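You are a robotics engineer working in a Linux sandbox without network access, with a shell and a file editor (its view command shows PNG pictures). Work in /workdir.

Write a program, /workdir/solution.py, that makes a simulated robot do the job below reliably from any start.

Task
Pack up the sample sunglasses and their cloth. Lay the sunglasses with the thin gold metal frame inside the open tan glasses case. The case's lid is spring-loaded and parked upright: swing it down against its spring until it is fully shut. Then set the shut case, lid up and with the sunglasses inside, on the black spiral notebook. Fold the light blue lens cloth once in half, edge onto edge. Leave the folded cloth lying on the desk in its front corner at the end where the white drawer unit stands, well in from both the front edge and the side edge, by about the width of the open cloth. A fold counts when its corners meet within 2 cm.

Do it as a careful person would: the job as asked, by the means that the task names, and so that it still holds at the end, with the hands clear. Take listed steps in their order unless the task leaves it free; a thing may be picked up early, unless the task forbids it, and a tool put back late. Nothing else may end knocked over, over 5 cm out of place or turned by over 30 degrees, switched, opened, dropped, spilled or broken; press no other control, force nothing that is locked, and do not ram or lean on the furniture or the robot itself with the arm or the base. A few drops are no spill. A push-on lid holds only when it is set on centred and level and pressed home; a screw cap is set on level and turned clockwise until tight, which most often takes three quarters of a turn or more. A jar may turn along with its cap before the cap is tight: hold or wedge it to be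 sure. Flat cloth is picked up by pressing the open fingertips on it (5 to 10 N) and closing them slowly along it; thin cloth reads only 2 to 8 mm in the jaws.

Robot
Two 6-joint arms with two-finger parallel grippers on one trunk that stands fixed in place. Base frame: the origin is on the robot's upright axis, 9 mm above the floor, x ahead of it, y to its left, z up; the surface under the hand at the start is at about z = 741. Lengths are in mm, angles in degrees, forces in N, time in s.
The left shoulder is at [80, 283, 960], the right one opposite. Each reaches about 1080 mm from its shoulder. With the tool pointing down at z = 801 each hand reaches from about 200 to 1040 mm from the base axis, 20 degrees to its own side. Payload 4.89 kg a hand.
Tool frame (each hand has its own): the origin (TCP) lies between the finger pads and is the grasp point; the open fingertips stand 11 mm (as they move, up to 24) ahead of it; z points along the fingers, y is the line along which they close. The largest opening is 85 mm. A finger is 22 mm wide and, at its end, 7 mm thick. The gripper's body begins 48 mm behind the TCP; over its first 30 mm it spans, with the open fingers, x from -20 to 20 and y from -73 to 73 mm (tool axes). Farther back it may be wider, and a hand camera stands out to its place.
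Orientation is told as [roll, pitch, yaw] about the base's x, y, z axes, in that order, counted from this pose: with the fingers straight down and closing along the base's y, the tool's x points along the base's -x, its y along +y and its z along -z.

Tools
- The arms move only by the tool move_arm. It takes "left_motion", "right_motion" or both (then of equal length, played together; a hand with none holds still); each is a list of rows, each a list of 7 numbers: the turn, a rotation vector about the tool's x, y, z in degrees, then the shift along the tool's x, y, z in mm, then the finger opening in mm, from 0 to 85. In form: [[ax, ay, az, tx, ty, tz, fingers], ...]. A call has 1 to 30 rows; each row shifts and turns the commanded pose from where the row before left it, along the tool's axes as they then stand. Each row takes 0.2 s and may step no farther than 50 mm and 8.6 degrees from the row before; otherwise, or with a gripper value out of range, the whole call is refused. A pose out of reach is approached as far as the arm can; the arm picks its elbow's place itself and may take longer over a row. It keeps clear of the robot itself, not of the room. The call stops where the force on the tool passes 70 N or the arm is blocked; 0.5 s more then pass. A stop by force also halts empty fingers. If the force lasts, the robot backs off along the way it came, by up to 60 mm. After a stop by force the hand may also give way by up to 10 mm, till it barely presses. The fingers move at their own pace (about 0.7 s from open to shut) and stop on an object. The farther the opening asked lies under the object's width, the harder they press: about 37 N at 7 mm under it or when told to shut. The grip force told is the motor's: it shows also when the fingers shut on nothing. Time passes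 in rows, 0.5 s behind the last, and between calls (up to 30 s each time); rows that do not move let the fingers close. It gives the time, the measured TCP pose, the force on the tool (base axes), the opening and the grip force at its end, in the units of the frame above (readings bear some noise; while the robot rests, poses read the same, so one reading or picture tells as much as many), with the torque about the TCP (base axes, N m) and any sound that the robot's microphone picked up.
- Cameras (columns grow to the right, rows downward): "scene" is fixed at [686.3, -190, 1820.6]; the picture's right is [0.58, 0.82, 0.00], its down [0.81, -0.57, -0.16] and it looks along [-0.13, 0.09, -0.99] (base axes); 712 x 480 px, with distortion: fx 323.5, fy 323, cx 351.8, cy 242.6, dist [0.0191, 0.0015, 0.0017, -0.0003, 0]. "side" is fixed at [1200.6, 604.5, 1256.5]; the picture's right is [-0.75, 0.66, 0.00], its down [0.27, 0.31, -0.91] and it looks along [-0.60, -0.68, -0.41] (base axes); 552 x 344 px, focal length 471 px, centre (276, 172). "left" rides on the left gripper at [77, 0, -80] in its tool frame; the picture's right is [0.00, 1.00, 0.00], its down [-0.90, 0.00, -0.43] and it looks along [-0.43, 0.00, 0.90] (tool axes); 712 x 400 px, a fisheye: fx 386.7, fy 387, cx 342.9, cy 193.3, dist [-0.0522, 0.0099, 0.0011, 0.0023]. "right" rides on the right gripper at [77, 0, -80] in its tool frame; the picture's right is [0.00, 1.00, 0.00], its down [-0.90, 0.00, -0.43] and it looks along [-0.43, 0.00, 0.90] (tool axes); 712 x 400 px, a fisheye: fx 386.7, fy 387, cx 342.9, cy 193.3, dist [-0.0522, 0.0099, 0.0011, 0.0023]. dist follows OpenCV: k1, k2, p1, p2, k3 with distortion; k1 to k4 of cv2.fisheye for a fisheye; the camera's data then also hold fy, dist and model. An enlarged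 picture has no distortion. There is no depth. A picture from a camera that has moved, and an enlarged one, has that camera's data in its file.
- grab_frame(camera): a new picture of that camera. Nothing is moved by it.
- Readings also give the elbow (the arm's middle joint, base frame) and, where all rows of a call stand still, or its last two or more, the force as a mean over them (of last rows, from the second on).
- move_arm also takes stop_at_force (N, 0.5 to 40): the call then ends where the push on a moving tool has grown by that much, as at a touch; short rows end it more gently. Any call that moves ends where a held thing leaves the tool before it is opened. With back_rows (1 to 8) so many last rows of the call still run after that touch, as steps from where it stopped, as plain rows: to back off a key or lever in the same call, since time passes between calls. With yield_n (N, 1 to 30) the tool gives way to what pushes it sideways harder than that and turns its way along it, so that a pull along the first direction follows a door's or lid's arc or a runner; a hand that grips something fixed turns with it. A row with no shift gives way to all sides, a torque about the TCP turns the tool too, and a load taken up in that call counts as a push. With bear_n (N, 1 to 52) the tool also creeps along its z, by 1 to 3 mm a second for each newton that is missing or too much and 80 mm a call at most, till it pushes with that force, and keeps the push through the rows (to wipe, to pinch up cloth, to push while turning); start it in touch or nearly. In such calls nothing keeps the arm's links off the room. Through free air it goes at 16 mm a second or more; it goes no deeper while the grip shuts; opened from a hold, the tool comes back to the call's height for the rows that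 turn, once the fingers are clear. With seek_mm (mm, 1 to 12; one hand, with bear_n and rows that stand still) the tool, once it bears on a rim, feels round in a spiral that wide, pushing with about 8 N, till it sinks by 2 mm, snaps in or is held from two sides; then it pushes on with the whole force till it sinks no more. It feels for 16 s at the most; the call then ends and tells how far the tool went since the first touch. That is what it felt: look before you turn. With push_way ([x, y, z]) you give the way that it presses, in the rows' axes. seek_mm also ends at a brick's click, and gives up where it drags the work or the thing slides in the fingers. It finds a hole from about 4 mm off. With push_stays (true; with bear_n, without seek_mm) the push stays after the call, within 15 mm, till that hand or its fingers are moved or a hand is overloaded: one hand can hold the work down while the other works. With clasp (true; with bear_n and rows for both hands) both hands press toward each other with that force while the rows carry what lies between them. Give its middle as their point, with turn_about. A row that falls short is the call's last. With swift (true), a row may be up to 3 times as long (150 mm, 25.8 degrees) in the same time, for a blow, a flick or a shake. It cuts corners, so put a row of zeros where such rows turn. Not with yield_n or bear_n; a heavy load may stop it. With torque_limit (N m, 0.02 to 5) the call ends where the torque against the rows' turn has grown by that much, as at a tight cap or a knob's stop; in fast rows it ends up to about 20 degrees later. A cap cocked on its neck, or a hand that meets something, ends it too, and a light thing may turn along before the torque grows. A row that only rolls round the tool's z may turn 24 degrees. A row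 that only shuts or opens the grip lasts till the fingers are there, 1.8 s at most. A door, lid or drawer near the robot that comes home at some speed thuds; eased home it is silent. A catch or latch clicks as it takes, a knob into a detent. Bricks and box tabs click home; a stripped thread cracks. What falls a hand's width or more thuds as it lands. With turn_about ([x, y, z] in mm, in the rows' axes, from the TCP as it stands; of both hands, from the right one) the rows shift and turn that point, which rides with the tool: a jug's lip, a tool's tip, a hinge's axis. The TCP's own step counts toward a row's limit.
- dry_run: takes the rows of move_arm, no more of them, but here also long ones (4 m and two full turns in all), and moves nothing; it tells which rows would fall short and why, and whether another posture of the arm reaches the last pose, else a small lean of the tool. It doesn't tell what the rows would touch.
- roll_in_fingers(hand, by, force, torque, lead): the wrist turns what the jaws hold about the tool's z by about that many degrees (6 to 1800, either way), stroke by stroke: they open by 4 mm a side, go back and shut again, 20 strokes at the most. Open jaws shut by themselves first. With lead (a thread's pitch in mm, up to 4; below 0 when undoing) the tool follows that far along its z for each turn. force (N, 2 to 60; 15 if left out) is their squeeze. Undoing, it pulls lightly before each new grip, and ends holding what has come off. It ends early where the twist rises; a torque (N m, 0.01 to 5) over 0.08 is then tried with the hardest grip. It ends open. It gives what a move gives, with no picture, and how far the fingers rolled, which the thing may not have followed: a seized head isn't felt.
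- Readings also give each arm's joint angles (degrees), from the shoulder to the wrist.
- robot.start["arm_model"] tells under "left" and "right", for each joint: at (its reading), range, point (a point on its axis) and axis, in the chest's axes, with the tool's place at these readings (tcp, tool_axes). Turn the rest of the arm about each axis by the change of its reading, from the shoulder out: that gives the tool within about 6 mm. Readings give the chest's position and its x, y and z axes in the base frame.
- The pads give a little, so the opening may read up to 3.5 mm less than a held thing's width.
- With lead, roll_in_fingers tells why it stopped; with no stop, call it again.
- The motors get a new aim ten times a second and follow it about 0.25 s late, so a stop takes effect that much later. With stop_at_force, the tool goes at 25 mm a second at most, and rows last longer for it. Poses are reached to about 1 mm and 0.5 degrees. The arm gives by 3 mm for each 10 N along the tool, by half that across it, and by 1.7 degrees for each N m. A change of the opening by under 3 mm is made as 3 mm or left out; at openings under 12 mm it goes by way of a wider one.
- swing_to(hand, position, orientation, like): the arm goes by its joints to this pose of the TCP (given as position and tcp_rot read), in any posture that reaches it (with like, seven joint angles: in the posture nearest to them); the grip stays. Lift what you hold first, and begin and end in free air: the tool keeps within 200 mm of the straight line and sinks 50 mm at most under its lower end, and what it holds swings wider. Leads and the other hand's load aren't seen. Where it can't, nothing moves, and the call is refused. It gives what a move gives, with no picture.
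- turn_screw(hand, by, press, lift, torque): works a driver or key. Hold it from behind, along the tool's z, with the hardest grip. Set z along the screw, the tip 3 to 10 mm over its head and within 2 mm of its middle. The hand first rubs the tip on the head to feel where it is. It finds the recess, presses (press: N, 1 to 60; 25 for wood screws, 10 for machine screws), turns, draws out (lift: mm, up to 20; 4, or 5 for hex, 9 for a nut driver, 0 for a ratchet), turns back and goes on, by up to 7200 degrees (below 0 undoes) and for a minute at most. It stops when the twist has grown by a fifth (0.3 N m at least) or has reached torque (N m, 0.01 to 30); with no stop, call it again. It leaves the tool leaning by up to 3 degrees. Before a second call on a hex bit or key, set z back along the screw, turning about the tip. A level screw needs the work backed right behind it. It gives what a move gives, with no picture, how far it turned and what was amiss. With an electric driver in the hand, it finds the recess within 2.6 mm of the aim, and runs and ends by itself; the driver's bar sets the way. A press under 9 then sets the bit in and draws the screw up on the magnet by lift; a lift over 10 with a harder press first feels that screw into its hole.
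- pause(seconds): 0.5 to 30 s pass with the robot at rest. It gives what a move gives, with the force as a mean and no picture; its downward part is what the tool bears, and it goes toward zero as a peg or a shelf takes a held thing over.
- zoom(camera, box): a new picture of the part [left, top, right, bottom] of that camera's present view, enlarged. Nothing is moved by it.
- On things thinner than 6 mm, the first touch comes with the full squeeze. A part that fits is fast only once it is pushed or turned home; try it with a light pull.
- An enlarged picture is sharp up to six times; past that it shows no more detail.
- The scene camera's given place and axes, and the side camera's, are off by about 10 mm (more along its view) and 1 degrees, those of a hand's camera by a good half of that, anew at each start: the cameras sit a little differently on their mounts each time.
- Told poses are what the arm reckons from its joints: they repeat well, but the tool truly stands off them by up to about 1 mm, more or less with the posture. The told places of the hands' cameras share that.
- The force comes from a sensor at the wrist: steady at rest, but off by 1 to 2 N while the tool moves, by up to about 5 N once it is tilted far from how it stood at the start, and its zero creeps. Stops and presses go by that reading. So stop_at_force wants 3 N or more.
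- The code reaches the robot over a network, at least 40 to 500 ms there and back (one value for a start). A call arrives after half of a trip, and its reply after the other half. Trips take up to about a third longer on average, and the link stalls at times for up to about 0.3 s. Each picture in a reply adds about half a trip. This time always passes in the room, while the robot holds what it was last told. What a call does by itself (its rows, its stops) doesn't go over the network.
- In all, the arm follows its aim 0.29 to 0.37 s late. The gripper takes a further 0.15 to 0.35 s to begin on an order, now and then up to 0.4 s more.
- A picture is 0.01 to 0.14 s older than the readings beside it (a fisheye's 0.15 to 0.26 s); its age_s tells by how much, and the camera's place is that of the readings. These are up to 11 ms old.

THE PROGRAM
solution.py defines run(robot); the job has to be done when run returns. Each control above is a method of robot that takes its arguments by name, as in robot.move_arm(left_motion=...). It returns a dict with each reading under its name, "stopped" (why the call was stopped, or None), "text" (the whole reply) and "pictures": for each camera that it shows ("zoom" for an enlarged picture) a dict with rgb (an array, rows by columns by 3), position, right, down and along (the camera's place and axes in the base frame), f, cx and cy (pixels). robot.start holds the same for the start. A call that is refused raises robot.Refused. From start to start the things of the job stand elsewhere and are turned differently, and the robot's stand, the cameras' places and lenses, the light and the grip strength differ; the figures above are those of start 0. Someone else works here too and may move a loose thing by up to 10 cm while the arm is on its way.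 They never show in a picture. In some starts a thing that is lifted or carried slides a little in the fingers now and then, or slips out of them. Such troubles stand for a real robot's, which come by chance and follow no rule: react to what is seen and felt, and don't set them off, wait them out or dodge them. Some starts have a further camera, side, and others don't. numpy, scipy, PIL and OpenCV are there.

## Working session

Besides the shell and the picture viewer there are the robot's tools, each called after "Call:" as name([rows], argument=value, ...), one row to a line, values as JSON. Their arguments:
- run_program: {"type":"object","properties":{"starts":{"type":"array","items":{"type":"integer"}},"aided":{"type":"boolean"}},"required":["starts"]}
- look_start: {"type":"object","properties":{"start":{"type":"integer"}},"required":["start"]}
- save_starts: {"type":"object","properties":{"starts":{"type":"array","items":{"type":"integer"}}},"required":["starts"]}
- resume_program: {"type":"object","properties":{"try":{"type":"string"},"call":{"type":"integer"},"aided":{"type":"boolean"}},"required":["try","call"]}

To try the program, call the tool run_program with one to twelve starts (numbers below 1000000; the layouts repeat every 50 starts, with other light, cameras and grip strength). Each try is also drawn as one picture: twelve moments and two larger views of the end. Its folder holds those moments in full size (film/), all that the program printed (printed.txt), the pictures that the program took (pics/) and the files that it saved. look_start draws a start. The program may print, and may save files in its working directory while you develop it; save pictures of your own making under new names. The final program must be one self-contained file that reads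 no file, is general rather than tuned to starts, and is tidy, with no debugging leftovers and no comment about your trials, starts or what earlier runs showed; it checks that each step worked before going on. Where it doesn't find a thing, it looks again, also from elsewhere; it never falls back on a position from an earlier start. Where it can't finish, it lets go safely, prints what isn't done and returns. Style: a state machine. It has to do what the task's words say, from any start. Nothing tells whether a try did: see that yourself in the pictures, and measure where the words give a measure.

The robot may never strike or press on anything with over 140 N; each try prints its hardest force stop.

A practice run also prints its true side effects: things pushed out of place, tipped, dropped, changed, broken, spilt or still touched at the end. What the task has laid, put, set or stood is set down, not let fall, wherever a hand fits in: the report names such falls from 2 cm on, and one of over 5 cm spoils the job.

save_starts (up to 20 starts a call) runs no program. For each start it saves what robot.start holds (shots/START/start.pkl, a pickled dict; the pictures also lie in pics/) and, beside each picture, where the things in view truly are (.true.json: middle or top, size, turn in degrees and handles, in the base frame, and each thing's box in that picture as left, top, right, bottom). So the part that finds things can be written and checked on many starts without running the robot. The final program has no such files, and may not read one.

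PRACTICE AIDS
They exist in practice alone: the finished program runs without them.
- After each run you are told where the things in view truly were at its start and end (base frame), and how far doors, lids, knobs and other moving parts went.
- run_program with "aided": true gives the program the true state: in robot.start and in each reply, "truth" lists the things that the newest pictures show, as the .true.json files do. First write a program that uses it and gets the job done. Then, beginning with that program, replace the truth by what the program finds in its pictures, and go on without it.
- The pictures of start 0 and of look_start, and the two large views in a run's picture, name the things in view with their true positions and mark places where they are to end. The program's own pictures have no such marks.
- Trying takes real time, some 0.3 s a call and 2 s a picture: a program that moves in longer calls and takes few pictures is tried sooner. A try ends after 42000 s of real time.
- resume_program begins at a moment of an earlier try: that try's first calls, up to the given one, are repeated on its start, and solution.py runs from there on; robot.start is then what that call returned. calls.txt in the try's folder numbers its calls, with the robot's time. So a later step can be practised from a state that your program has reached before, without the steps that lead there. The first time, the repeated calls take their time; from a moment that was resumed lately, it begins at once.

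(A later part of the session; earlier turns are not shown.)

Call:
run_program(starts=[950,903,911,921,923,924,927,930,934,936,939])

```text
start 950: the program ran to its end; ended at 222 s after 117 calls; force stops 0; side effects: none; picture: runs/060_start950/film.png
truly, at the start (base frame, mm): gold sunglasses middle [586.0, 128.0, 762.0], turned 158.0 degrees; tan case top [567.0, 251.0, 749.0], turned -165.0 degrees; tan case lid middle [583.0, 192.0, 805.0], turned to 100.0 degrees (shut 0.0, open 100.0); tan glasses case middle [567.0, 251.0, 757.0], turned -165.0 degrees; notebook middle [522.0, -20.0, 753.0], turned 80.0 degrees; lens cloth middle [508.0, -211.0, 747.0], its own corners [[432.0, -138.0, 747.0], [435.0, -288.0, 747.0], [585.0, -284.0, 747.0], [581.0, -134.0, 747.0]], 100% lying open; desk right corner top [508.0, -216.0, 746.0], turned -92.0 degrees; caliper middle [702.0, -223.0, 749.0], turned -92.0 degrees; caliper slide middle [708.0, -156.0, 749.0], slid to 0.0 (shut 0.0, open 150.0); eraser middle [716.0, -50.0, 753.0], turned -22.0 degrees; gold sunglasses inner arm middle [594.0, 113.0, 754.0], turned to -0.0 degrees (shut 0.0, open 86.0); gold sunglasses outer arm middle [570.0, 120.0, 749.0], turned to 1.2 degrees (shut 0.0, open 86.0); black felt pen middle [937.0, 435.0, 752.0], turned -51.0 degrees; sunglasses sketch middle [929.0, 538.0, 746.0], its own corners [[757.0, 577.0, 746.0], [847.0, 381.0, 746.0], [1101.0, 498.0, 746.0], [1010.0, 694.0, 747.0]], 100% lying open; black felt pen cap middle [778.0, 96.0, 753.0], turned -123.0 degrees; ruler roller middle [902.0, 195.0, 755.0], turned to 0.1 degrees (shut 0.0, open 360.0)
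truly, at the end (base frame, mm): gold sunglasses middle [520.0, -24.0, 778.0], turned 171.0 degrees; tan case top [521.0, -19.0, 762.0], turned 170.0 degrees; tan case lid middle [521.0, -19.0, 796.0], turned to -0.0 degrees (shut 0.0, open 100.0); tan glasses case middle [521.0, -19.0, 770.0], turned 170.0 degrees; notebook middle [522.0, -20.0, 753.0], turned 80.0 degrees; lens cloth middle [500.0, -212.0, 748.0], its own corners [[534.0, -138.0, 747.0], [541.0, -280.0, 747.0], [538.0, -287.0, 747.0], [534.0, -137.0, 747.0]], 52% lying open; desk right corner top [508.0, -216.0, 746.0], turned -92.0 degrees; caliper middle [702.0, -223.0, 749.0], turned -92.0 degrees; caliper slide middle [708.0, -156.0, 749.0], slid to 0.0 (shut 0.0, open 150.0)
truly, parts that move: tan case lid turns from 0 (shut) to 100 (open) degrees: 100 at the start, -0 to 100 on the way, -0 at the end; caliper slide slides from 0 (shut) to 150 (open) mm: 0 at the start, 0 to 0 on the way, 0 at the end; gold sunglasses inner arm turns from 0 (shut) to 86 (open) degrees: -0 at the start, -0 to -0 on the way, -0 at the end; gold sunglasses outer arm turns from 0 (shut) to 86 (open) degrees: 1.2 at the start, 1.1 to 1.7 on the way, 1.3 at the end; ruler roller turns from 0 (shut) to 360 (open) degrees: 0.1 at the start, 0.1 to 0.1 on the way, 0.1 at the end

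start 903: the program ran to its end; ended at 203 s after 107 calls; force stops 0; side effects: none; picture: runs/060_start903/film.png
truly, at the start (base frame, mm): gold sunglasses middle [347.0, 315.0, 760.0], turned -122.0 degrees; tan case top [541.0, 215.0, 746.0], turned -141.0 degrees; tan case lid middle [580.0, 168.0, 802.0], turned to 100.0 degrees (shut 0.0, open 100.0); tan glasses case middle [541.0, 215.0, 755.0], turned -141.0 degrees; notebook middle [452.0, -24.0, 750.0], turned 74.0 degrees; lens cloth middle [446.0, -207.0, 744.0], its own corners [[374.0, -130.0, 744.0], [369.0, -279.0, 744.0], [518.0, -285.0, 744.0], [524.0, -135.0, 744.0]], 100% lying open; desk right corner top [446.0, -212.0, 744.0], turned -96.0 degrees; caliper middle [639.0, -232.0, 746.0], turned -96.0 degrees; caliper slide middle [648.0, -165.0, 747.0], slid to 0.0 (shut 0.0, open 150.0); eraser middle [663.0, -59.0, 750.0], turned -26.0 degrees; gold sunglasses inner arm middle [363.0, 320.0, 751.0], turned to -0.0 degrees (shut 0.0, open 86.0); gold sunglasses outer arm middle [352.0, 298.0, 746.0], turned to 1.2 degrees (shut 0.0, open 86.0); black felt pen cap middle [734.0, 82.0, 750.0], turned -126.0 degrees; glass cleaner spray trigger middle [1066.0, -359.0, 969.0], turned to -0.0 degrees (shut 0.0, open 20.0); ruler roller middle [864.0, 173.0, 753.0], turned to 0.1 degrees (shut 0.0, open 360.0); black felt pen middle [914.0, 411.0, 749.0], turned -55.0 degrees
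truly, at the end (base frame, mm): gold sunglasses middle [456.0, -21.0, 775.0], turned 165.0 degrees; tan case top [452.0, -22.0, 759.0], turned 164.0 degrees; tan case lid middle [452.0, -22.0, 794.0], turned to -0.0 degrees (shut 0.0, open 100.0); tan glasses case middle [452.0, -22.0, 768.0], turned 164.0 degrees; notebook middle [452.0, -24.0, 750.0], turned 74.0 degrees; lens cloth middle [442.0, -208.0, 746.0], its own corners [[479.0, -136.0, 744.0], [478.0, -279.0, 744.0], [478.0, -282.0, 744.0], [478.0, -132.0, 744.0]], 53% lying open; desk right corner top [446.0, -212.0, 744.0], turned -96.0 degrees; caliper middle [639.0, -232.0, 746.0], turned -96.0 degrees; caliper slide middle [648.0, -165.0, 747.0], slid to 0.0 (shut 0.0, open 150.0)
truly, parts that move: tan case lid turns from 0 (shut) to 100 (open) degrees: 100 at the start, -0 to 100 on the way, -0 at the end; caliper slide slides from 0 (shut) to 150 (open) mm: 0 at the start, 0 to 0 on the way, 0 at the end; gold sunglasses inner arm turns from 0 (shut) to 86 (open) degrees: -0 at the start, -0 to -0 on the way, -0 at the end; gold sunglasses outer arm turns from 0 (shut) to 86 (open) degrees: 1.2 at the start, 1.2 to 2 on the way, 1.3 at the end; glass cleaner spray trigger turns from 0 (shut) to 20 (open) degrees: -0 at the start, -0 to -0 on the way, -0 at the end; ruler roller turns from 0 (shut) to 360 (open) degrees: 0.1 at the start, 0.1 to 0.1 on the way, 0.1 at the end

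start 911: the program ran to its end; ended at 232 s after 115 calls; force stops 0; side effects: none; picture: runs/060_start911/film.png
truly, at the start (base frame, mm): gold sunglasses middle [321.0, 493.0, 758.0], turned -10.0 degrees; tan case top [495.0, 395.0, 744.0], turned -103.0 degrees; tan case lid middle [554.0, 381.0, 800.0], turned to 100.0 degrees (shut 0.0, open 100.0); tan glasses case middle [495.0, 395.0, 752.0], turned -103.0 degrees; notebook middle [438.0, 131.0, 748.0], turned 35.0 degrees; lens cloth middle [517.0, -76.0, 742.0], its own corners [[430.0, -16.0, 742.0], [457.0, -164.0, 742.0], [605.0, -136.0, 742.0], [577.0, 12.0, 742.0]], 100% lying open; desk right corner top [518.0, -81.0, 742.0], turned -83.0 degrees; caliper slide middle [705.0, 10.0, 745.0], slid to 0.0 (shut 0.0, open 150.0); caliper middle [710.0, -58.0, 744.0], turned -83.0 degrees; eraser middle [696.0, 116.0, 748.0], turned -13.0 degrees; gold sunglasses outer arm middle [335.0, 504.0, 744.0], turned to 1.2 degrees (shut 0.0, open 86.0); gold sunglasses inner arm middle [310.0, 506.0, 749.0], turned to -0.0 degrees (shut 0.0, open 86.0); black felt pen cap middle [734.0, 269.0, 748.0], turned -114.0 degrees; black felt pen middle [839.0, 630.0, 747.0], turned -42.0 degrees; ruler roller middle [841.0, 387.0, 751.0], turned to 0.1 degrees (shut 0.0, open 360.0); rolling ruler middle [858.0, 399.0, 752.0], turned -54.0 degrees
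truly, at the end (base frame, mm): gold sunglasses middle [435.0, 132.0, 773.0], turned -53.0 degrees; tan case top [437.0, 136.0, 757.0], turned 125.0 degrees; tan case lid middle [437.0, 136.0, 792.0], turned to -0.0 degrees (shut 0.0, open 100.0); tan glasses case middle [437.0, 136.0, 765.0], turned 125.0 degrees; notebook middle [438.0, 131.0, 748.0], turned 35.0 degrees; lens cloth middle [505.0, -79.0, 743.0], its own corners [[529.0, -2.0, 742.0], [552.0, -143.0, 742.0], [553.0, -146.0, 742.0], [528.0, 1.0, 742.0]], 52% lying open; desk right corner top [518.0, -81.0, 742.0], turned -83.0 degrees; black felt pen cap middle [734.0, 269.0, 748.0], turned -114.0 degrees
truly, parts that move: tan case lid turns from 0 (shut) to 100 (open) degrees: 100 at the start, -0 to 100 on the way, -0 at the end; caliper slide slides from 0 (shut) to 150 (open) mm: 0 at the start, 0 to 0 on the way, 0 at the end; gold sunglasses outer arm turns from 0 (shut) to 86 (open) degrees: 1.2 at the start, 0.8 to 7 on the way, 1.2 at the end; gold sunglasses inner arm turns from 0 (shut) to 86 (open) degrees: -0 at the start, -0 to 1.6 on the way, -0 at the end; ruler roller turns from 0 (shut) to 360 (open) degrees: 0.1 at the start, 0.1 to 0.1 on the way, 0.1 at the end

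start 921: the program ran to its end; ended at 185 s after 108 calls; force stops 0; side effects: none; picture: runs/060_start921/film.png
truly, at the start (base frame, mm): gold sunglasses middle [346.0, 389.0, 758.0], turned -168.0 degrees; tan case top [487.0, 265.0, 744.0], turned -157.0 degrees; tan case lid middle [511.0, 208.0, 800.0], turned to 100.0 degrees (shut 0.0, open 100.0); tan glasses case middle [487.0, 265.0, 753.0], turned -157.0 degrees; notebook middle [504.0, 64.0, 748.0], turned -86.0 degrees; lens cloth middle [516.0, -136.0, 742.0], its own corners [[430.0, -74.0, 742.0], [453.0, -222.0, 742.0], [601.0, -199.0, 742.0], [579.0, -51.0, 742.0]], 100% lying open; desk right corner top [516.0, -141.0, 742.0], turned -85.0 degrees; caliper slide middle [707.0, -57.0, 745.0], slid to 0.0 (shut 0.0, open 150.0); caliper middle [710.0, -125.0, 744.0], turned -85.0 degrees; eraser middle [701.0, 49.0, 748.0], turned -15.0 degrees; black felt pen middle [861.0, 558.0, 747.0], turned -44.0 degrees; ruler roller middle [855.0, 315.0, 751.0], turned to 0.1 degrees (shut 0.0, open 360.0); rolling ruler middle [873.0, 327.0, 752.0], turned -56.0 degrees; black felt pen cap middle [745.0, 201.0, 748.0], turned -115.0 degrees; sunglasses sketch middle [840.0, 659.0, 742.0], its own corners [[664.0, 676.0, 742.0], [778.0, 493.0, 742.0], [1015.0, 641.0, 742.0], [901.0, 824.0, 742.0]], 100% lying open; sports frame study sheet middle [923.0, 373.0, 742.0], its own corners [[771.0, 464.0, 743.0], [797.0, 250.0, 742.0], [1074.0, 282.0, 742.0], [1049.0, 497.0, 742.0]], 100% lying open
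truly, at the end (base frame, mm): gold sunglasses middle [503.0, 59.0, 773.0], turned -174.0 degrees; tan case top [504.0, 63.0, 757.0], turned -176.0 degrees; tan case lid middle [504.0, 63.0, 792.0], turned to -0.0 degrees (shut 0.0, open 100.0); tan glasses case middle [504.0, 63.0, 766.0], turned -176.0 degrees; notebook middle [504.0, 64.0, 748.0], turned -86.0 degrees; lens cloth middle [508.0, -138.0, 744.0], its own corners [[533.0, -61.0, 742.0], [556.0, -201.0, 742.0], [556.0, -206.0, 742.0], [532.0, -58.0, 742.0]], 53% lying open; desk right corner top [516.0, -141.0, 742.0], turned -85.0 degrees; black felt pen cap middle [745.0, 201.0, 748.0], turned -115.0 degrees; gold sunglasses inner arm middle [517.0, 49.0, 765.0], turned to -0.0 degrees (shut 0.0, open 86.0)
truly, parts that move: tan case lid turns from 0 (shut) to 100 (open) degrees: 100 at the start, -0 to 100 on the way, -0 at the end; caliper slide slides from 0 (shut) to 150 (open) mm: 0 at the start, 0 to 0 on the way, 0 at the end; ruler roller turns from 0 (shut) to 360 (open) degrees: 0.1 at the start, 0.1 to 0.1 on the way, 0.1 at the end; gold sunglasses inner arm turns from 0 (shut) to 86 (open) degrees: -0 at the start, -0 to -0 on the way, -0 at the end; gold sunglasses outer arm turns from 0 (shut) to 86 (open) degrees: 1.2 at the start, 1.1 to 1.5 on the way, 1.3 at the end

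start 923: the program ran to its end; ended at 206 s after 107 calls; force stops 0; side effects: none; picture: runs/060_start923/film.png
truly, at the start (base frame, mm): gold sunglasses middle [391.0, 453.0, 756.0], turned -179.0 degrees; tan case top [468.0, 277.0, 743.0], turned -165.0 degrees; tan case lid middle [484.0, 218.0, 798.0], turned to 100.0 degrees (shut 0.0, open 100.0); tan glasses case middle [468.0, 277.0, 751.0], turned -165.0 degrees; notebook middle [457.0, -13.0, 747.0], turned 66.0 degrees; lens cloth middle [500.0, -222.0, 740.0], its own corners [[423.0, -149.0, 740.0], [427.0, -299.0, 740.0], [577.0, -295.0, 741.0], [573.0, -145.0, 740.0]], 100% lying open; desk right corner top [500.0, -227.0, 740.0], turned -92.0 degrees; eraser middle [707.0, -61.0, 746.0], turned -22.0 degrees; caliper slide middle [699.0, -167.0, 743.0], slid to 0.0 (shut 0.0, open 150.0); caliper middle [694.0, -234.0, 743.0], turned -92.0 degrees; gold sunglasses inner arm middle [404.0, 442.0, 748.0], turned to -0.0 degrees (shut 0.0, open 86.0); black felt pen cap middle [769.0, 85.0, 747.0], turned -123.0 degrees; gold sunglasses outer arm middle [379.0, 439.0, 743.0], turned to 1.2 degrees (shut 0.0, open 86.0)
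truly, at the end (base frame, mm): gold sunglasses middle [457.0, -15.0, 772.0], turned 157.0 degrees; tan case top [456.0, -12.0, 756.0], turned 156.0 degrees; tan case lid middle [456.0, -12.0, 790.0], turned to -0.0 degrees (shut 0.0, open 100.0); tan glasses case middle [456.0, -12.0, 764.0], turned 156.0 degrees; notebook middle [457.0, -13.0, 747.0], turned 66.0 degrees; lens cloth middle [494.0, -223.0, 742.0], its own corners [[528.0, -150.0, 741.0], [532.0, -293.0, 741.0], [533.0, -296.0, 740.0], [528.0, -146.0, 740.0]], 53% lying open; desk right corner top [500.0, -227.0, 740.0], turned -92.0 degrees; caliper middle [694.0, -234.0, 743.0], turned -92.0 degrees; caliper slide middle [699.0, -167.0, 743.0], slid to 0.0 (shut 0.0, open 150.0)
truly, parts that move: tan case lid turns from 0 (shut) to 100 (open) degrees: 100 at the start, -0 to 100 on the way, -0 at the end; caliper slide slides from 0 (shut) to 150 (open) mm: 0 at the start, 0 to 0 on the way, 0 at the end; gold sunglasses inner arm turns from 0 (shut) to 86 (open) degrees: -0 at the start, -0 to 0.1 on the way, -0 at the end; gold sunglasses outer arm turns from 0 (shut) to 86 (open) degrees: 1.2 at the start, 1.2 to 1.5 on the way, 1.3 at the end; ruler roller turns from 0 (shut) to 360 (open) degrees: 0.1 at the start, 0.1 to 0.1 on the way, 0.1 at the end

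start 924: the program ran to its end; ended at 313 s after 187 calls; force stops 0; side effects: none; picture: runs/060_start924/film.png
truly, at the start (base frame, mm): gold sunglasses middle [349.0, 160.0, 767.0], turned 110.0 degrees; tan case top [511.0, 351.0, 753.0], turned -141.0 degrees; tan case lid middle [550.0, 304.0, 809.0], turned to 100.0 degrees (shut 0.0, open 100.0); tan glasses case middle [511.0, 351.0, 761.0], turned -141.0 degrees; notebook middle [543.0, 110.0, 757.0], turned -174.0 degrees; lens cloth middle [542.0, -87.0, 751.0], its own corners [[455.0, -27.0, 751.0], [482.0, -174.0, 751.0], [629.0, -147.0, 751.0], [602.0, 0.0, 751.0]], 100% lying open; desk right corner top [542.0, -92.0, 750.0], turned -84.0 degrees; caliper slide middle [730.0, -2.0, 754.0], slid to 0.0 (shut 0.0, open 150.0); caliper middle [735.0, -69.0, 753.0], turned -84.0 degrees; eraser middle [722.0, 104.0, 757.0], turned -14.0 degrees; gold sunglasses inner arm middle [343.0, 144.0, 758.0], turned to -0.0 degrees (shut 0.0, open 86.0); gold sunglasses outer arm middle [332.0, 167.0, 753.0], turned to 1.2 degrees (shut 0.0, open 86.0); black felt pen cap middle [761.0, 257.0, 757.0], turned -114.0 degrees; black felt pen middle [866.0, 617.0, 756.0], turned -42.0 degrees; ruler roller middle [868.0, 374.0, 759.0], turned to 0.1 degrees (shut 0.0, open 360.0); rolling ruler middle [885.0, 387.0, 761.0], turned -54.0 degrees
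truly, at the end (base frame, mm): gold sunglasses middle [535.0, 117.0, 770.0], turned -76.0 degrees; tan case top [542.0, 108.0, 766.0], turned -84.0 degrees; tan case lid middle [542.0, 108.0, 800.0], turned to -0.0 degrees (shut 0.0, open 100.0); tan glasses case middle [542.0, 108.0, 774.0], turned -84.0 degrees; notebook middle [543.0, 110.0, 757.0], turned -174.0 degrees; lens cloth middle [532.0, -90.0, 753.0], its own corners [[554.0, -13.0, 751.0], [583.0, -150.0, 751.0], [582.0, -158.0, 751.0], [554.0, -11.0, 751.0]], 52% lying open; desk right corner top [542.0, -92.0, 750.0], turned -84.0 degrees; gold sunglasses inner arm middle [525.0, 128.0, 783.0], turned to -0.0 degrees (shut 0.0, open 86.0); gold sunglasses outer arm middle [530.0, 103.0, 788.0], turned to 1.3 degrees (shut 0.0, open 86.0); black felt pen cap middle [761.0, 257.0, 757.0], turned -114.0 degrees
truly, parts that move: tan case lid turns from 0 (shut) to 100 (open) degrees: 100 at the start, -0 to 100 on the way, -0 at the end; caliper slide slides from 0 (shut) to 150 (open) mm: 0 at the start, 0 to 0 on the way, 0 at the end; gold sunglasses inner arm turns from 0 (shut) to 86 (open) degrees: -0 at the start, -0 to 1.4 on the way, -0 at the end; gold sunglasses outer arm turns from 0 (shut) to 86 (open) degrees: 1.2 at the start, 1.2 to 28.2 on the way, 1.3 at the end; ruler roller turns from 0 (shut) to 360 (open) degrees: 0.1 at the start, 0.1 to 0.1 on the way, 0.1 at the end

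start 927: the program ran to its end; ended at 193 s after 107 calls; force stops 0; side effects: none; picture: runs/060_start927/film.png
truly, at the start (base frame, mm): gold sunglasses middle [410.0, 355.0, 776.0], turned 15.0 degrees; tan case top [538.0, 190.0, 762.0], turned -138.0 degrees; tan case lid middle [579.0, 145.0, 818.0], turned to 100.0 degrees (shut 0.0, open 100.0); tan glasses case middle [538.0, 190.0, 771.0], turned -138.0 degrees; notebook middle [507.0, -29.0, 766.0], turned 108.0 degrees; lens cloth middle [467.0, -237.0, 760.0], its own corners [[391.0, -163.0, 760.0], [394.0, -313.0, 760.0], [544.0, -310.0, 760.0], [541.0, -160.0, 760.0]], 100% lying open; desk right corner top [467.0, -242.0, 760.0], turned -93.0 degrees; caliper slide middle [667.0, -183.0, 763.0], slid to 0.0 (shut 0.0, open 150.0); caliper middle [661.0, -250.0, 762.0], turned -93.0 degrees; eraser middle [675.0, -77.0, 766.0], turned -23.0 degrees; gold sunglasses outer arm middle [418.0, 372.0, 762.0], turned to 1.2 degrees (shut 0.0, open 86.0); gold sunglasses inner arm middle [394.0, 363.0, 767.0], turned to -0.0 degrees (shut 0.0, open 86.0); black felt pen middle [899.0, 407.0, 765.0], turned -51.0 degrees; ruler roller middle [862.0, 167.0, 769.0], turned to 0.1 degrees (shut 0.0, open 360.0); black felt pen cap middle [738.0, 69.0, 766.0], turned -123.0 degrees; rolling ruler middle [881.0, 176.0, 770.0], turned -63.0 degrees
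truly, at the end (base frame, mm): gold sunglasses middle [505.0, -29.0, 792.0], turned 20.0 degrees; tan case top [505.0, -28.0, 775.0], turned -162.0 degrees; tan case lid middle [505.0, -28.0, 810.0], turned to -0.0 degrees (shut 0.0, open 100.0); tan glasses case middle [505.0, -28.0, 784.0], turned -162.0 degrees; notebook middle [507.0, -29.0, 766.0], turned 108.0 degrees; lens cloth middle [463.0, -238.0, 762.0], its own corners [[497.0, -165.0, 761.0], [501.0, -308.0, 761.0], [502.0, -312.0, 760.0], [496.0, -162.0, 760.0]], 53% lying open; desk right corner top [467.0, -242.0, 760.0], turned -93.0 degrees; caliper middle [661.0, -250.0, 762.0], turned -93.0 degrees; caliper slide middle [667.0, -183.0, 763.0], slid to 0.0 (shut 0.0, open 150.0)
truly, parts that move: tan case lid turns from 0 (shut) to 100 (open) degrees: 100 at the start, -0 to 100 on the way, -0 at the end; caliper slide slides from 0 (shut) to 150 (open) mm: 0 at the start, 0 to 0 on the way, 0 at the end; gold sunglasses outer arm turns from 0 (shut) to 86 (open) degrees: 1.2 at the start, 1.2 to 1.5 on the way, 1.3 at the end; gold sunglasses inner arm turns from 0 (shut) to 86 (open) degrees: -0 at the start, -0 to -0 on the way, -0 at the end; ruler roller turns from 0 (shut) to 360 (open) degrees: 0.1 at the start, 0.1 to 0.1 on the way, 0.1 at the end

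start 930: the program ran to its end; ended at 239 s after 110 calls; force stops 0; side effects: none; picture: runs/060_start930/film.png
truly, at the start (base frame, mm): gold sunglasses middle [342.0, 390.0, 759.0], turned 109.0 degrees; tan case top [397.0, 217.0, 746.0], turned -148.0 degrees; tan case lid middle [430.0, 165.0, 801.0], turned to 100.0 degrees (shut 0.0, open 100.0); tan glasses case middle [397.0, 217.0, 754.0], turned -148.0 degrees; notebook middle [457.0, -32.0, 750.0], turned -174.0 degrees; lens cloth middle [455.0, -232.0, 743.0], its own corners [[377.0, -159.0, 743.0], [382.0, -309.0, 743.0], [532.0, -304.0, 743.0], [527.0, -155.0, 743.0]], 100% lying open; desk right corner top [455.0, -237.0, 743.0], turned -92.0 degrees; eraser middle [661.0, -69.0, 749.0], turned -22.0 degrees; caliper slide middle [654.0, -176.0, 746.0], slid to 0.0 (shut 0.0, open 150.0); caliper middle [648.0, -243.0, 746.0], turned -92.0 degrees; black felt pen cap middle [722.0, 76.0, 750.0], turned -122.0 degrees; gold sunglasses inner arm middle [335.0, 374.0, 751.0], turned to -0.0 degrees (shut 0.0, open 86.0); black felt pen middle [880.0, 417.0, 749.0], turned -51.0 degrees; gold sunglasses outer arm middle [325.0, 397.0, 746.0], turned to 1.2 degrees (shut 0.0, open 86.0); sunglasses sketch middle [871.0, 519.0, 743.0], its own corners [[698.0, 558.0, 743.0], [790.0, 362.0, 743.0], [1043.0, 481.0, 743.0], [951.0, 677.0, 743.0]], 100% lying open; ruler roller middle [845.0, 176.0, 752.0], turned to 0.1 degrees (shut 0.0, open 360.0)
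truly, at the end (base frame, mm): gold sunglasses middle [459.0, -34.0, 775.0], turned 100.0 degrees; tan case top [455.0, -34.0, 759.0], turned -84.0 degrees; tan case lid middle [455.0, -34.0, 793.0], turned to -0.0 degrees (shut 0.0, open 100.0); tan glasses case middle [455.0, -34.0, 767.0], turned -84.0 degrees; notebook middle [457.0, -32.0, 750.0], turned -174.0 degrees; lens cloth middle [451.0, -233.0, 745.0], its own corners [[484.0, -160.0, 744.0], [490.0, -303.0, 744.0], [490.0, -307.0, 743.0], [484.0, -157.0, 743.0]], 52% lying open; desk right corner top [455.0, -237.0, 743.0], turned -92.0 degrees; caliper middle [648.0, -243.0, 746.0], turned -92.0 degrees; caliper slide middle [654.0, -176.0, 746.0], slid to 0.0 (shut 0.0, open 150.0)
truly, parts that move: tan case lid turns from 0 (shut) to 100 (open) degrees: 100 at the start, -0 to 100 on the way, -0 at the end; caliper slide slides from 0 (shut) to 150 (open) mm: 0 at the start, 0 to 0 on the way, 0 at the end; gold sunglasses inner arm turns from 0 (shut) to 86 (open) degrees: -0 at the start, -0 to -0 on the way, -0 at the end; gold sunglasses outer arm turns from 0 (shut) to 86 (open) degrees: 1.2 at the start, 1.2 to 1.6 on the way, 1.3 at the end; ruler roller turns from 0 (shut) to 360 (open) degrees: 0.1 at the start, 0.1 to 0.1 on the way, 0.1 at the end

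start 934: the program ran to its end; ended at 213 s after 107 calls; force stops 0; side effects: none; picture: runs/060_start934/film.png
truly, at the start (base frame, mm): gold sunglasses middle [348.0, 376.0, 774.0], turned -121.0 degrees; tan case top [528.0, 498.0, 760.0], turned -137.0 degrees; tan case lid middle [569.0, 453.0, 816.0], turned to 100.0 degrees (shut 0.0, open 100.0); tan glasses case middle [528.0, 498.0, 769.0], turned -137.0 degrees; notebook middle [476.0, 107.0, 764.0], turned -81.0 degrees; lens cloth middle [539.0, -106.0, 758.0], its own corners [[453.0, -44.0, 758.0], [477.0, -192.0, 758.0], [625.0, -167.0, 758.0], [600.0, -19.0, 758.0]], 100% lying open; desk right corner top [539.0, -111.0, 758.0], turned -85.0 degrees; gold sunglasses inner arm middle [364.0, 382.0, 765.0], turned to -0.0 degrees (shut 0.0, open 86.0); gold sunglasses outer arm middle [353.0, 359.0, 760.0], turned to 1.2 degrees (shut 0.0, open 86.0); caliper slide middle [729.0, -24.0, 761.0], slid to 0.0 (shut 0.0, open 150.0); eraser middle [722.0, 83.0, 764.0], turned -15.0 degrees; caliper middle [732.0, -91.0, 760.0], turned -85.0 degrees; black felt pen cap middle [763.0, 235.0, 764.0], turned -115.0 degrees
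truly, at the end (base frame, mm): gold sunglasses middle [476.0, 99.0, 789.0], turned -165.0 degrees; tan case top [472.0, 105.0, 773.0], turned -171.0 degrees; tan case lid middle [472.0, 105.0, 808.0], turned to -0.0 degrees (shut 0.0, open 100.0); tan glasses case middle [472.0, 105.0, 782.0], turned -171.0 degrees; notebook middle [476.0, 107.0, 764.0], turned -81.0 degrees; lens cloth middle [533.0, -108.0, 760.0], its own corners [[557.0, -31.0, 758.0], [581.0, -172.0, 758.0], [581.0, -176.0, 758.0], [556.0, -28.0, 758.0]], 52% lying open; desk right corner top [539.0, -111.0, 758.0], turned -85.0 degrees; gold sunglasses inner arm middle [491.0, 91.0, 781.0], turned to -0.0 degrees (shut 0.0, open 86.0); gold sunglasses outer arm middle [468.0, 82.0, 776.0], turned to 1.3 degrees (shut 0.0, open 86.0); black felt pen cap middle [763.0, 235.0, 764.0], turned -115.0 degrees
truly, parts that move: tan case lid turns from 0 (shut) to 100 (open) degrees: 100 at the start, -0 to 100 on the way, -0 at the end; gold sunglasses inner arm turns from 0 (shut) to 86 (open) degrees: -0 at the start, -0 to -0 on the way, -0 at the end; gold sunglasses outer arm turns from 0 (shut) to 86 (open) degrees: 1.2 at the start, 1.2 to 1.6 on the way, 1.3 at the end; caliper slide slides from 0 (shut) to 150 (open) mm: 0 at the start, 0 to 0 on the way, 0 at the end; ruler roller turns from 0 (shut) to 360 (open) degrees: 0.1 at the start, 0.1 to 0.1 on the way, 0.1 at the end

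start 936: the program ran to its end; ended at 214 s after 117 calls; force stops 0; side effects: none; picture: runs/060_start936/film.png
truly, at the start (base frame, mm): gold sunglasses middle [501.0, 256.0, 765.0], turned 83.0 degrees; tan case top [491.0, 419.0, 751.0], turned -159.0 degrees; tan case lid middle [512.0, 362.0, 807.0], turned to 100.0 degrees (shut 0.0, open 100.0); tan glasses case middle [491.0, 419.0, 760.0], turned -159.0 degrees; notebook middle [470.0, 53.0, 755.0], turned 79.0 degrees; lens cloth middle [458.0, -189.0, 749.0], its own corners [[375.0, -123.0, 749.0], [391.0, -272.0, 749.0], [540.0, -255.0, 749.0], [524.0, -106.0, 749.0]], 100% lying open; desk right corner top [458.0, -194.0, 749.0], turned -88.0 degrees; eraser middle [651.0, -11.0, 755.0], turned -18.0 degrees; caliper slide middle [652.0, -118.0, 752.0], slid to 0.0 (shut 0.0, open 150.0); black felt pen middle [832.0, 490.0, 754.0], turned -46.0 degrees; caliper middle [652.0, -185.0, 751.0], turned -88.0 degrees; sunglasses sketch middle [814.0, 592.0, 749.0], its own corners [[640.0, 617.0, 749.0], [746.0, 429.0, 749.0], [989.0, 567.0, 749.0], [883.0, 755.0, 749.0]], 100% lying open; gold sunglasses outer arm middle [489.0, 270.0, 752.0], turned to 1.2 degrees (shut 0.0, open 86.0); black felt pen cap middle [700.0, 139.0, 756.0], turned -118.0 degrees; ruler roller middle [816.0, 248.0, 758.0], turned to 0.1 degrees (shut 0.0, open 360.0); gold sunglasses inner arm middle [488.0, 245.0, 756.0], turned to -0.0 degrees (shut 0.0, open 86.0)
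truly, at the end (base frame, mm): gold sunglasses middle [470.0, 48.0, 781.0], turned -9.0 degrees; tan case top [468.0, 54.0, 764.0], turned 169.0 degrees; tan case lid middle [468.0, 54.0, 799.0], turned to -0.0 degrees (shut 0.0, open 100.0); tan glasses case middle [468.0, 54.0, 773.0], turned 169.0 degrees; notebook middle [470.0, 53.0, 755.0], turned 79.0 degrees; lens cloth middle [453.0, -190.0, 751.0], its own corners [[481.0, -114.0, 750.0], [498.0, -257.0, 750.0], [498.0, -260.0, 749.0], [480.0, -111.0, 749.0]], 53% lying open; desk right corner top [458.0, -194.0, 749.0], turned -88.0 degrees; caliper middle [652.0, -185.0, 751.0], turned -88.0 degrees; gold sunglasses inner arm middle [459.0, 61.0, 772.0], turned to -0.0 degrees (shut 0.0, open 86.0); gold sunglasses outer arm middle [484.0, 59.0, 767.0], turned to 1.3 degrees (shut 0.0, open 86.0); caliper slide middle [652.0, -118.0, 752.0], slid to 0.0 (shut 0.0, open 150.0)
truly, parts that move: tan case lid turns from 0 (shut) to 100 (open) degrees: 100 at the start, -0 to 100 on the way, -0 at the end; caliper slide slides from 0 (shut) to 150 (open) mm: 0 at the start, 0 to 0 on the way, 0 at the end; gold sunglasses outer arm turns from 0 (shut) to 86 (open) degrees: 1.2 at the start, 1.2 to 1.7 on the way, 1.3 at the end; ruler roller turns from 0 (shut) to 360 (open) degrees: 0.1 at the start, 0.1 to 0.1 on the way, 0.1 at the end; gold sunglasses inner arm turns from 0 (shut) to 86 (open) degrees: -0 at the start, -0 to -0 on the way, -0 at the end

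start 939: the program ran to its end; ended at 214 s after 112 calls; force stops 0; side effects: none; picture: runs/060_start939/film.png
truly, at the start (base frame, mm): gold sunglasses middle [358.0, 302.0, 769.0], turned 163.0 degrees; tan case top [533.0, 404.0, 755.0], turned -117.0 degrees; tan case lid middle [587.0, 376.0, 811.0], turned to 100.0 degrees (shut 0.0, open 100.0); tan glasses case middle [533.0, 404.0, 763.0], turned -117.0 degrees; notebook middle [556.0, 72.0, 759.0], turned -173.0 degrees; lens cloth middle [499.0, -147.0, 753.0], its own corners [[418.0, -79.0, 753.0], [431.0, -228.0, 753.0], [580.0, -215.0, 753.0], [567.0, -65.0, 753.0]], 100% lying open; desk right corner top [499.0, -152.0, 752.0], turned -89.0 degrees; caliper slide middle [694.0, -79.0, 756.0], slid to 0.0 (shut 0.0, open 150.0); eraser middle [696.0, 27.0, 759.0], turned -19.0 degrees; gold sunglasses inner arm middle [367.0, 288.0, 760.0], turned to -0.0 degrees (shut 0.0, open 86.0); caliper middle [693.0, -147.0, 755.0], turned -89.0 degrees; gold sunglasses outer arm middle [342.0, 293.0, 755.0], turned to 1.2 degrees (shut 0.0, open 86.0); black felt pen cap middle [748.0, 176.0, 759.0], turned -119.0 degrees
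truly, at the end (base frame, mm): gold sunglasses middle [560.0, 72.0, 784.0], turned -83.0 degrees; tan case top [555.0, 68.0, 768.0], turned -84.0 degrees; tan case lid middle [555.0, 68.0, 802.0], turned to -0.0 degrees (shut 0.0, open 100.0); tan glasses case middle [555.0, 68.0, 776.0], turned -84.0 degrees; notebook middle [556.0, 72.0, 759.0], turned -173.0 degrees; lens cloth middle [490.0, -148.0, 754.0], its own corners [[521.0, -74.0, 753.0], [531.0, -217.0, 763.0], [532.0, -220.0, 753.0], [520.0, -70.0, 753.0]], 53% lying open; desk right corner top [499.0, -152.0, 752.0], turned -89.0 degrees; gold sunglasses inner arm middle [570.0, 86.0, 775.0], turned to -0.0 degrees (shut 0.0, open 86.0)
truly, parts that move: tan case lid turns from 0 (shut) to 100 (open) degrees: 100 at the start, -0 to 100 on the way, -0 at the end; caliper slide slides from 0 (shut) to 150 (open) mm: 0 at the start, 0 to 0 on the way, 0 at the end; gold sunglasses inner arm turns from 0 (shut) to 86 (open) degrees: -0 at the start, -0 to 0.1 on the way, -0 at the end; gold sunglasses outer arm turns from 0 (shut) to 86 (open) degrees: 1.2 at the start, 1.2 to 1.5 on the way, 1.2 at the end; ruler roller turns from 0 (shut) to 360 (open) degrees: 0.1 at the start, 0.1 to 0.1 on the way, 0.1 at the end
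```

View /workdir/runs/060_start924/film.png

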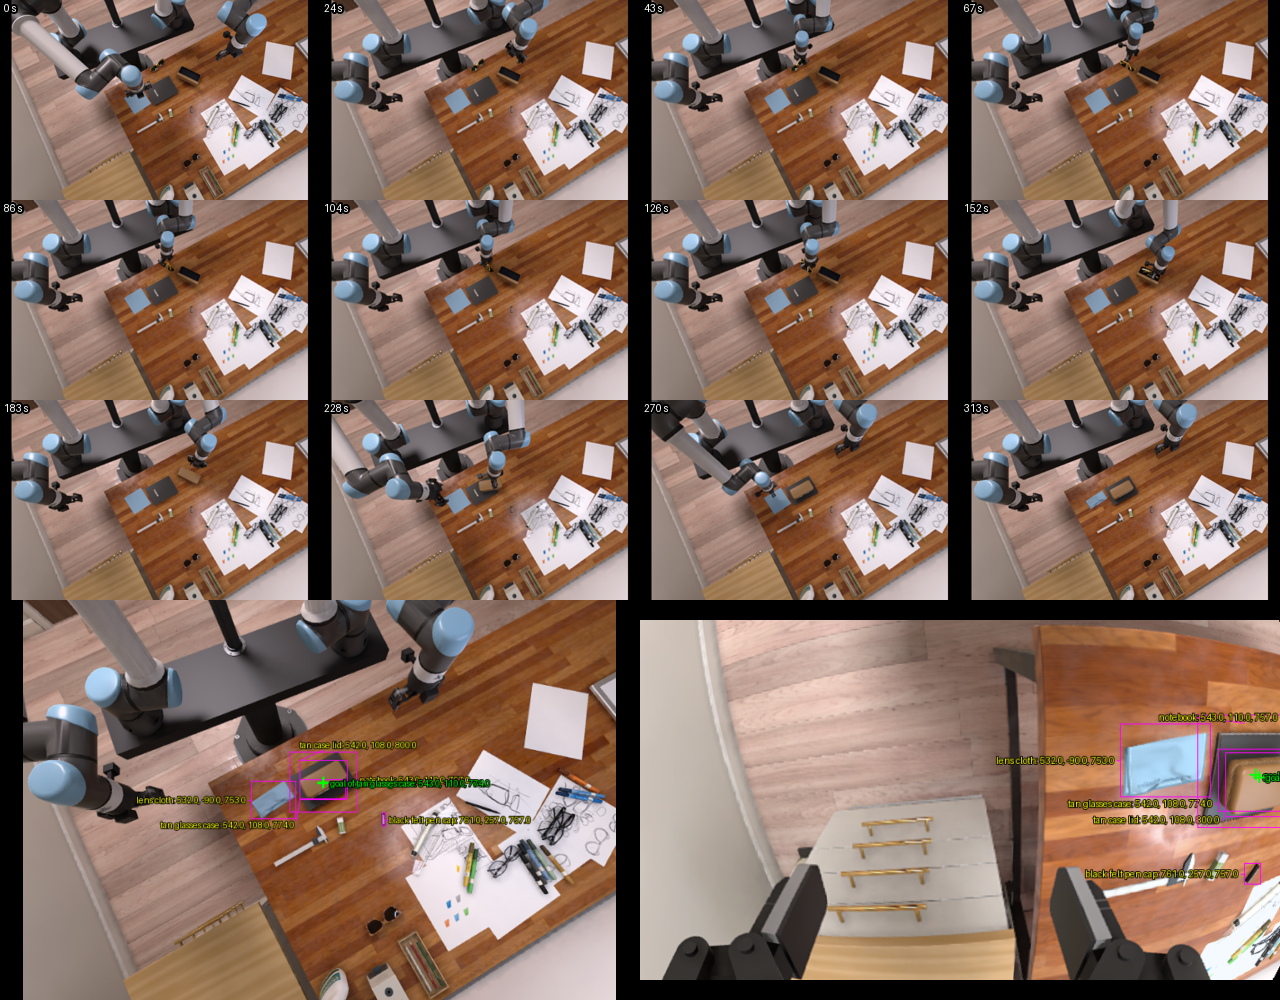

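```bash
cd /workdir/runs/060_start924 && cat printed.txt; ls pics | grep png | tr '\n' ' '; cut -c1-170 calls.txt | sed -n 15,150p
```

```text
000_left.png 000_right.png 000_scene.png 000_side.png 002_right.png 005_right.png 007_right.png 011_left.png 014_left.png 016_left.png 017_left.png 020_left.png 022_left.png 030_left.png 032_left.png 044_left.png 046_left.png 049_left.png 051_left.png 053_left.png 062_left.png 065_left.png 093_left.png 095_left.png 109_left.png 112_left.png 114_left.png 116_left.png 118_left.png 128_left.png 130_left.png 141_left.png 143_left.png 148_left.png 150_left.png 156_right.png 165_left.png 167_left.png 172_left.png 174_left.png 179_right.png 183_right.png 190_left.png 192_left.png 195_right.png 197_right.png 200_right.png 212_right.png 215_right.png 218_left.png 220_left.png 15 30.6 s move_arm
16 30.7 s grab_frame
17 33.3 s move_arm
18 33.4 s grab_frame
19 33.6 s dry_run
20 33.6 s dry_run
21 33.8 s dry_run
22 33.8 s dry_run
23 33.9 s dry_run
24 37.1 s move_arm
25 37.2 s grab_frame
26 41.8 s move_arm
27 42.1 s grab_frame
28 43.1 s move_arm
29 49.0 s move_arm
30 51.5 s move_arm
31 54.4 s move_arm
32 56.3 s move_arm
33 56.4 s dry_run
34 56.4 s dry_run
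35 56.5 s dry_run
36 56.5 s grab_frame
37 58.9 s move_arm
38 58.9 s grab_frame
39 61.0 s move_arm
40 61.1 s grab_frame
41 63.2 s move_arm
42 63.2 s grab_frame
43 65.4 s move_arm
44 65.4 s grab_frame
45 67.2 s move_arm
46 68.8 s pause
47 70.7 s move_arm
48 72.5 s move_arm
49 73.8 s move_arm
50 76.3 s move_arm
51 76.4 s grab_frame
52 78.6 s move_arm
53 78.6 s grab_frame
54 78.9 s dry_run
55 78.9 s dry_run
56 79.0 s dry_run
57 81.1 s move_arm
58 85.6 s move_arm
59 86.5 s move_arm
60 91.7 s move_arm
61 92.6 s move_arm
62 95.3 s move_arm
63 97.4 s move_arm
64 99.9 s move_arm
65 101.9 s move_arm
66 103.8 s move_arm
67 105.7 s move_arm
68 107.2 s move_arm
69 108.7 s pause
70 110.6 s move_arm
71 112.5 s move_arm
72 113.8 s move_arm
73 114.7 s move_arm
74 117.1 s move_arm
75 117.2 s grab_frame
76 119.4 s move_arm
77 119.5 s grab_frame
78 119.7 s dry_run
79 119.8 s dry_run
80 119.9 s dry_run
81 121.5 s move_arm
82 126.0 s move_arm
83 126.9 s move_arm
84 132.2 s move_arm
85 133.1 s move_arm
86 137.0 s move_arm
87 138.9 s move_arm
88 139.0 s dry_run
89 139.1 s grab_frame
90 141.2 s move_arm
91 141.2 s grab_frame
92 143.1 s move_arm
93 143.2 s grab_frame
94 145.1 s move_arm
95 145.2 s grab_frame
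96 147.1 s move_arm
97 147.1 s grab_frame
98 148.1 s move_arm
99 152.0 s move_arm
100 153.9 s move_arm
101 155.8 s move_arm
102 157.1 s move_arm
103 158.3 s move_arm
104 160.8 s move_arm
105 160.8 s grab_frame
106 163.7 s move_arm
107 163.8 s grab_frame
108 164.9 s move_arm
109 167.2 s move_arm
110 173.5 s move_arm
111 178.8 s move_arm
112 179.9 s move_arm
113 181.7 s move_arm
114 183.2 s move_arm
115 185.9 s move_arm
116 185.9 s grab_frame
117 188.6 s move_arm
118 188.7 s grab_frame
119 189.0 s dry_run
120 192.9 s move_arm
121 195.4 s move_arm
122 195.4 s grab_frame
123 197.4 s move_arm
124 197.4 s grab_frame
125 198.6 s move_arm
126 202.1 s move_arm
127 205.1 s move_arm
128 207.8 s move_arm
129 207.9 s grab_frame
130 208.1 s dry_run
131 210.9 s move_arm
132 212.5 s pause
133 214.6 s move_arm
134 216.5 s move_arm
135 217.5 s move_arm
136 221.0 s move_arm
137 221.1 s grab_frame
138 222.8 s move_arm
139 222.8 s grab_frame
140 223.2 s dry_run
141 224.4 s move_arm
142 227.9 s move_arm
143 228.0 s grab_frame
144 230.0 s move_arm
145 230.0 s grab_frame
146 231.2 s move_arm
147 234.7 s move_arm
148 236.8 s move_arm
149 238.5 s move_arm
150 238.5 s grab_frame
```

```bash
cd /workdir && diff solution.py main.py && echo clean && python3 - <<'E'
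from PIL import Image, ImageDraw
d='runs/060_start924/pics/'
ns=['044','049','053','062','065','093','095','109','118','128','156','165']
import glob
W=Image.new('RGB',(534*3,300*4))
for i,n in enumerate(ns):
    f=glob.glob(d+n+'_*.png')[0]
    im=Image.open(f).convert('RGB').resize((534,300)); ImageDraw.Draw(im).text((4,4),n,fill=(255,255,0))
    W.paste(im,(534*(i%3),300*(i//3)))
W.save('dev/m924.png')
E
```

```text
clean
```

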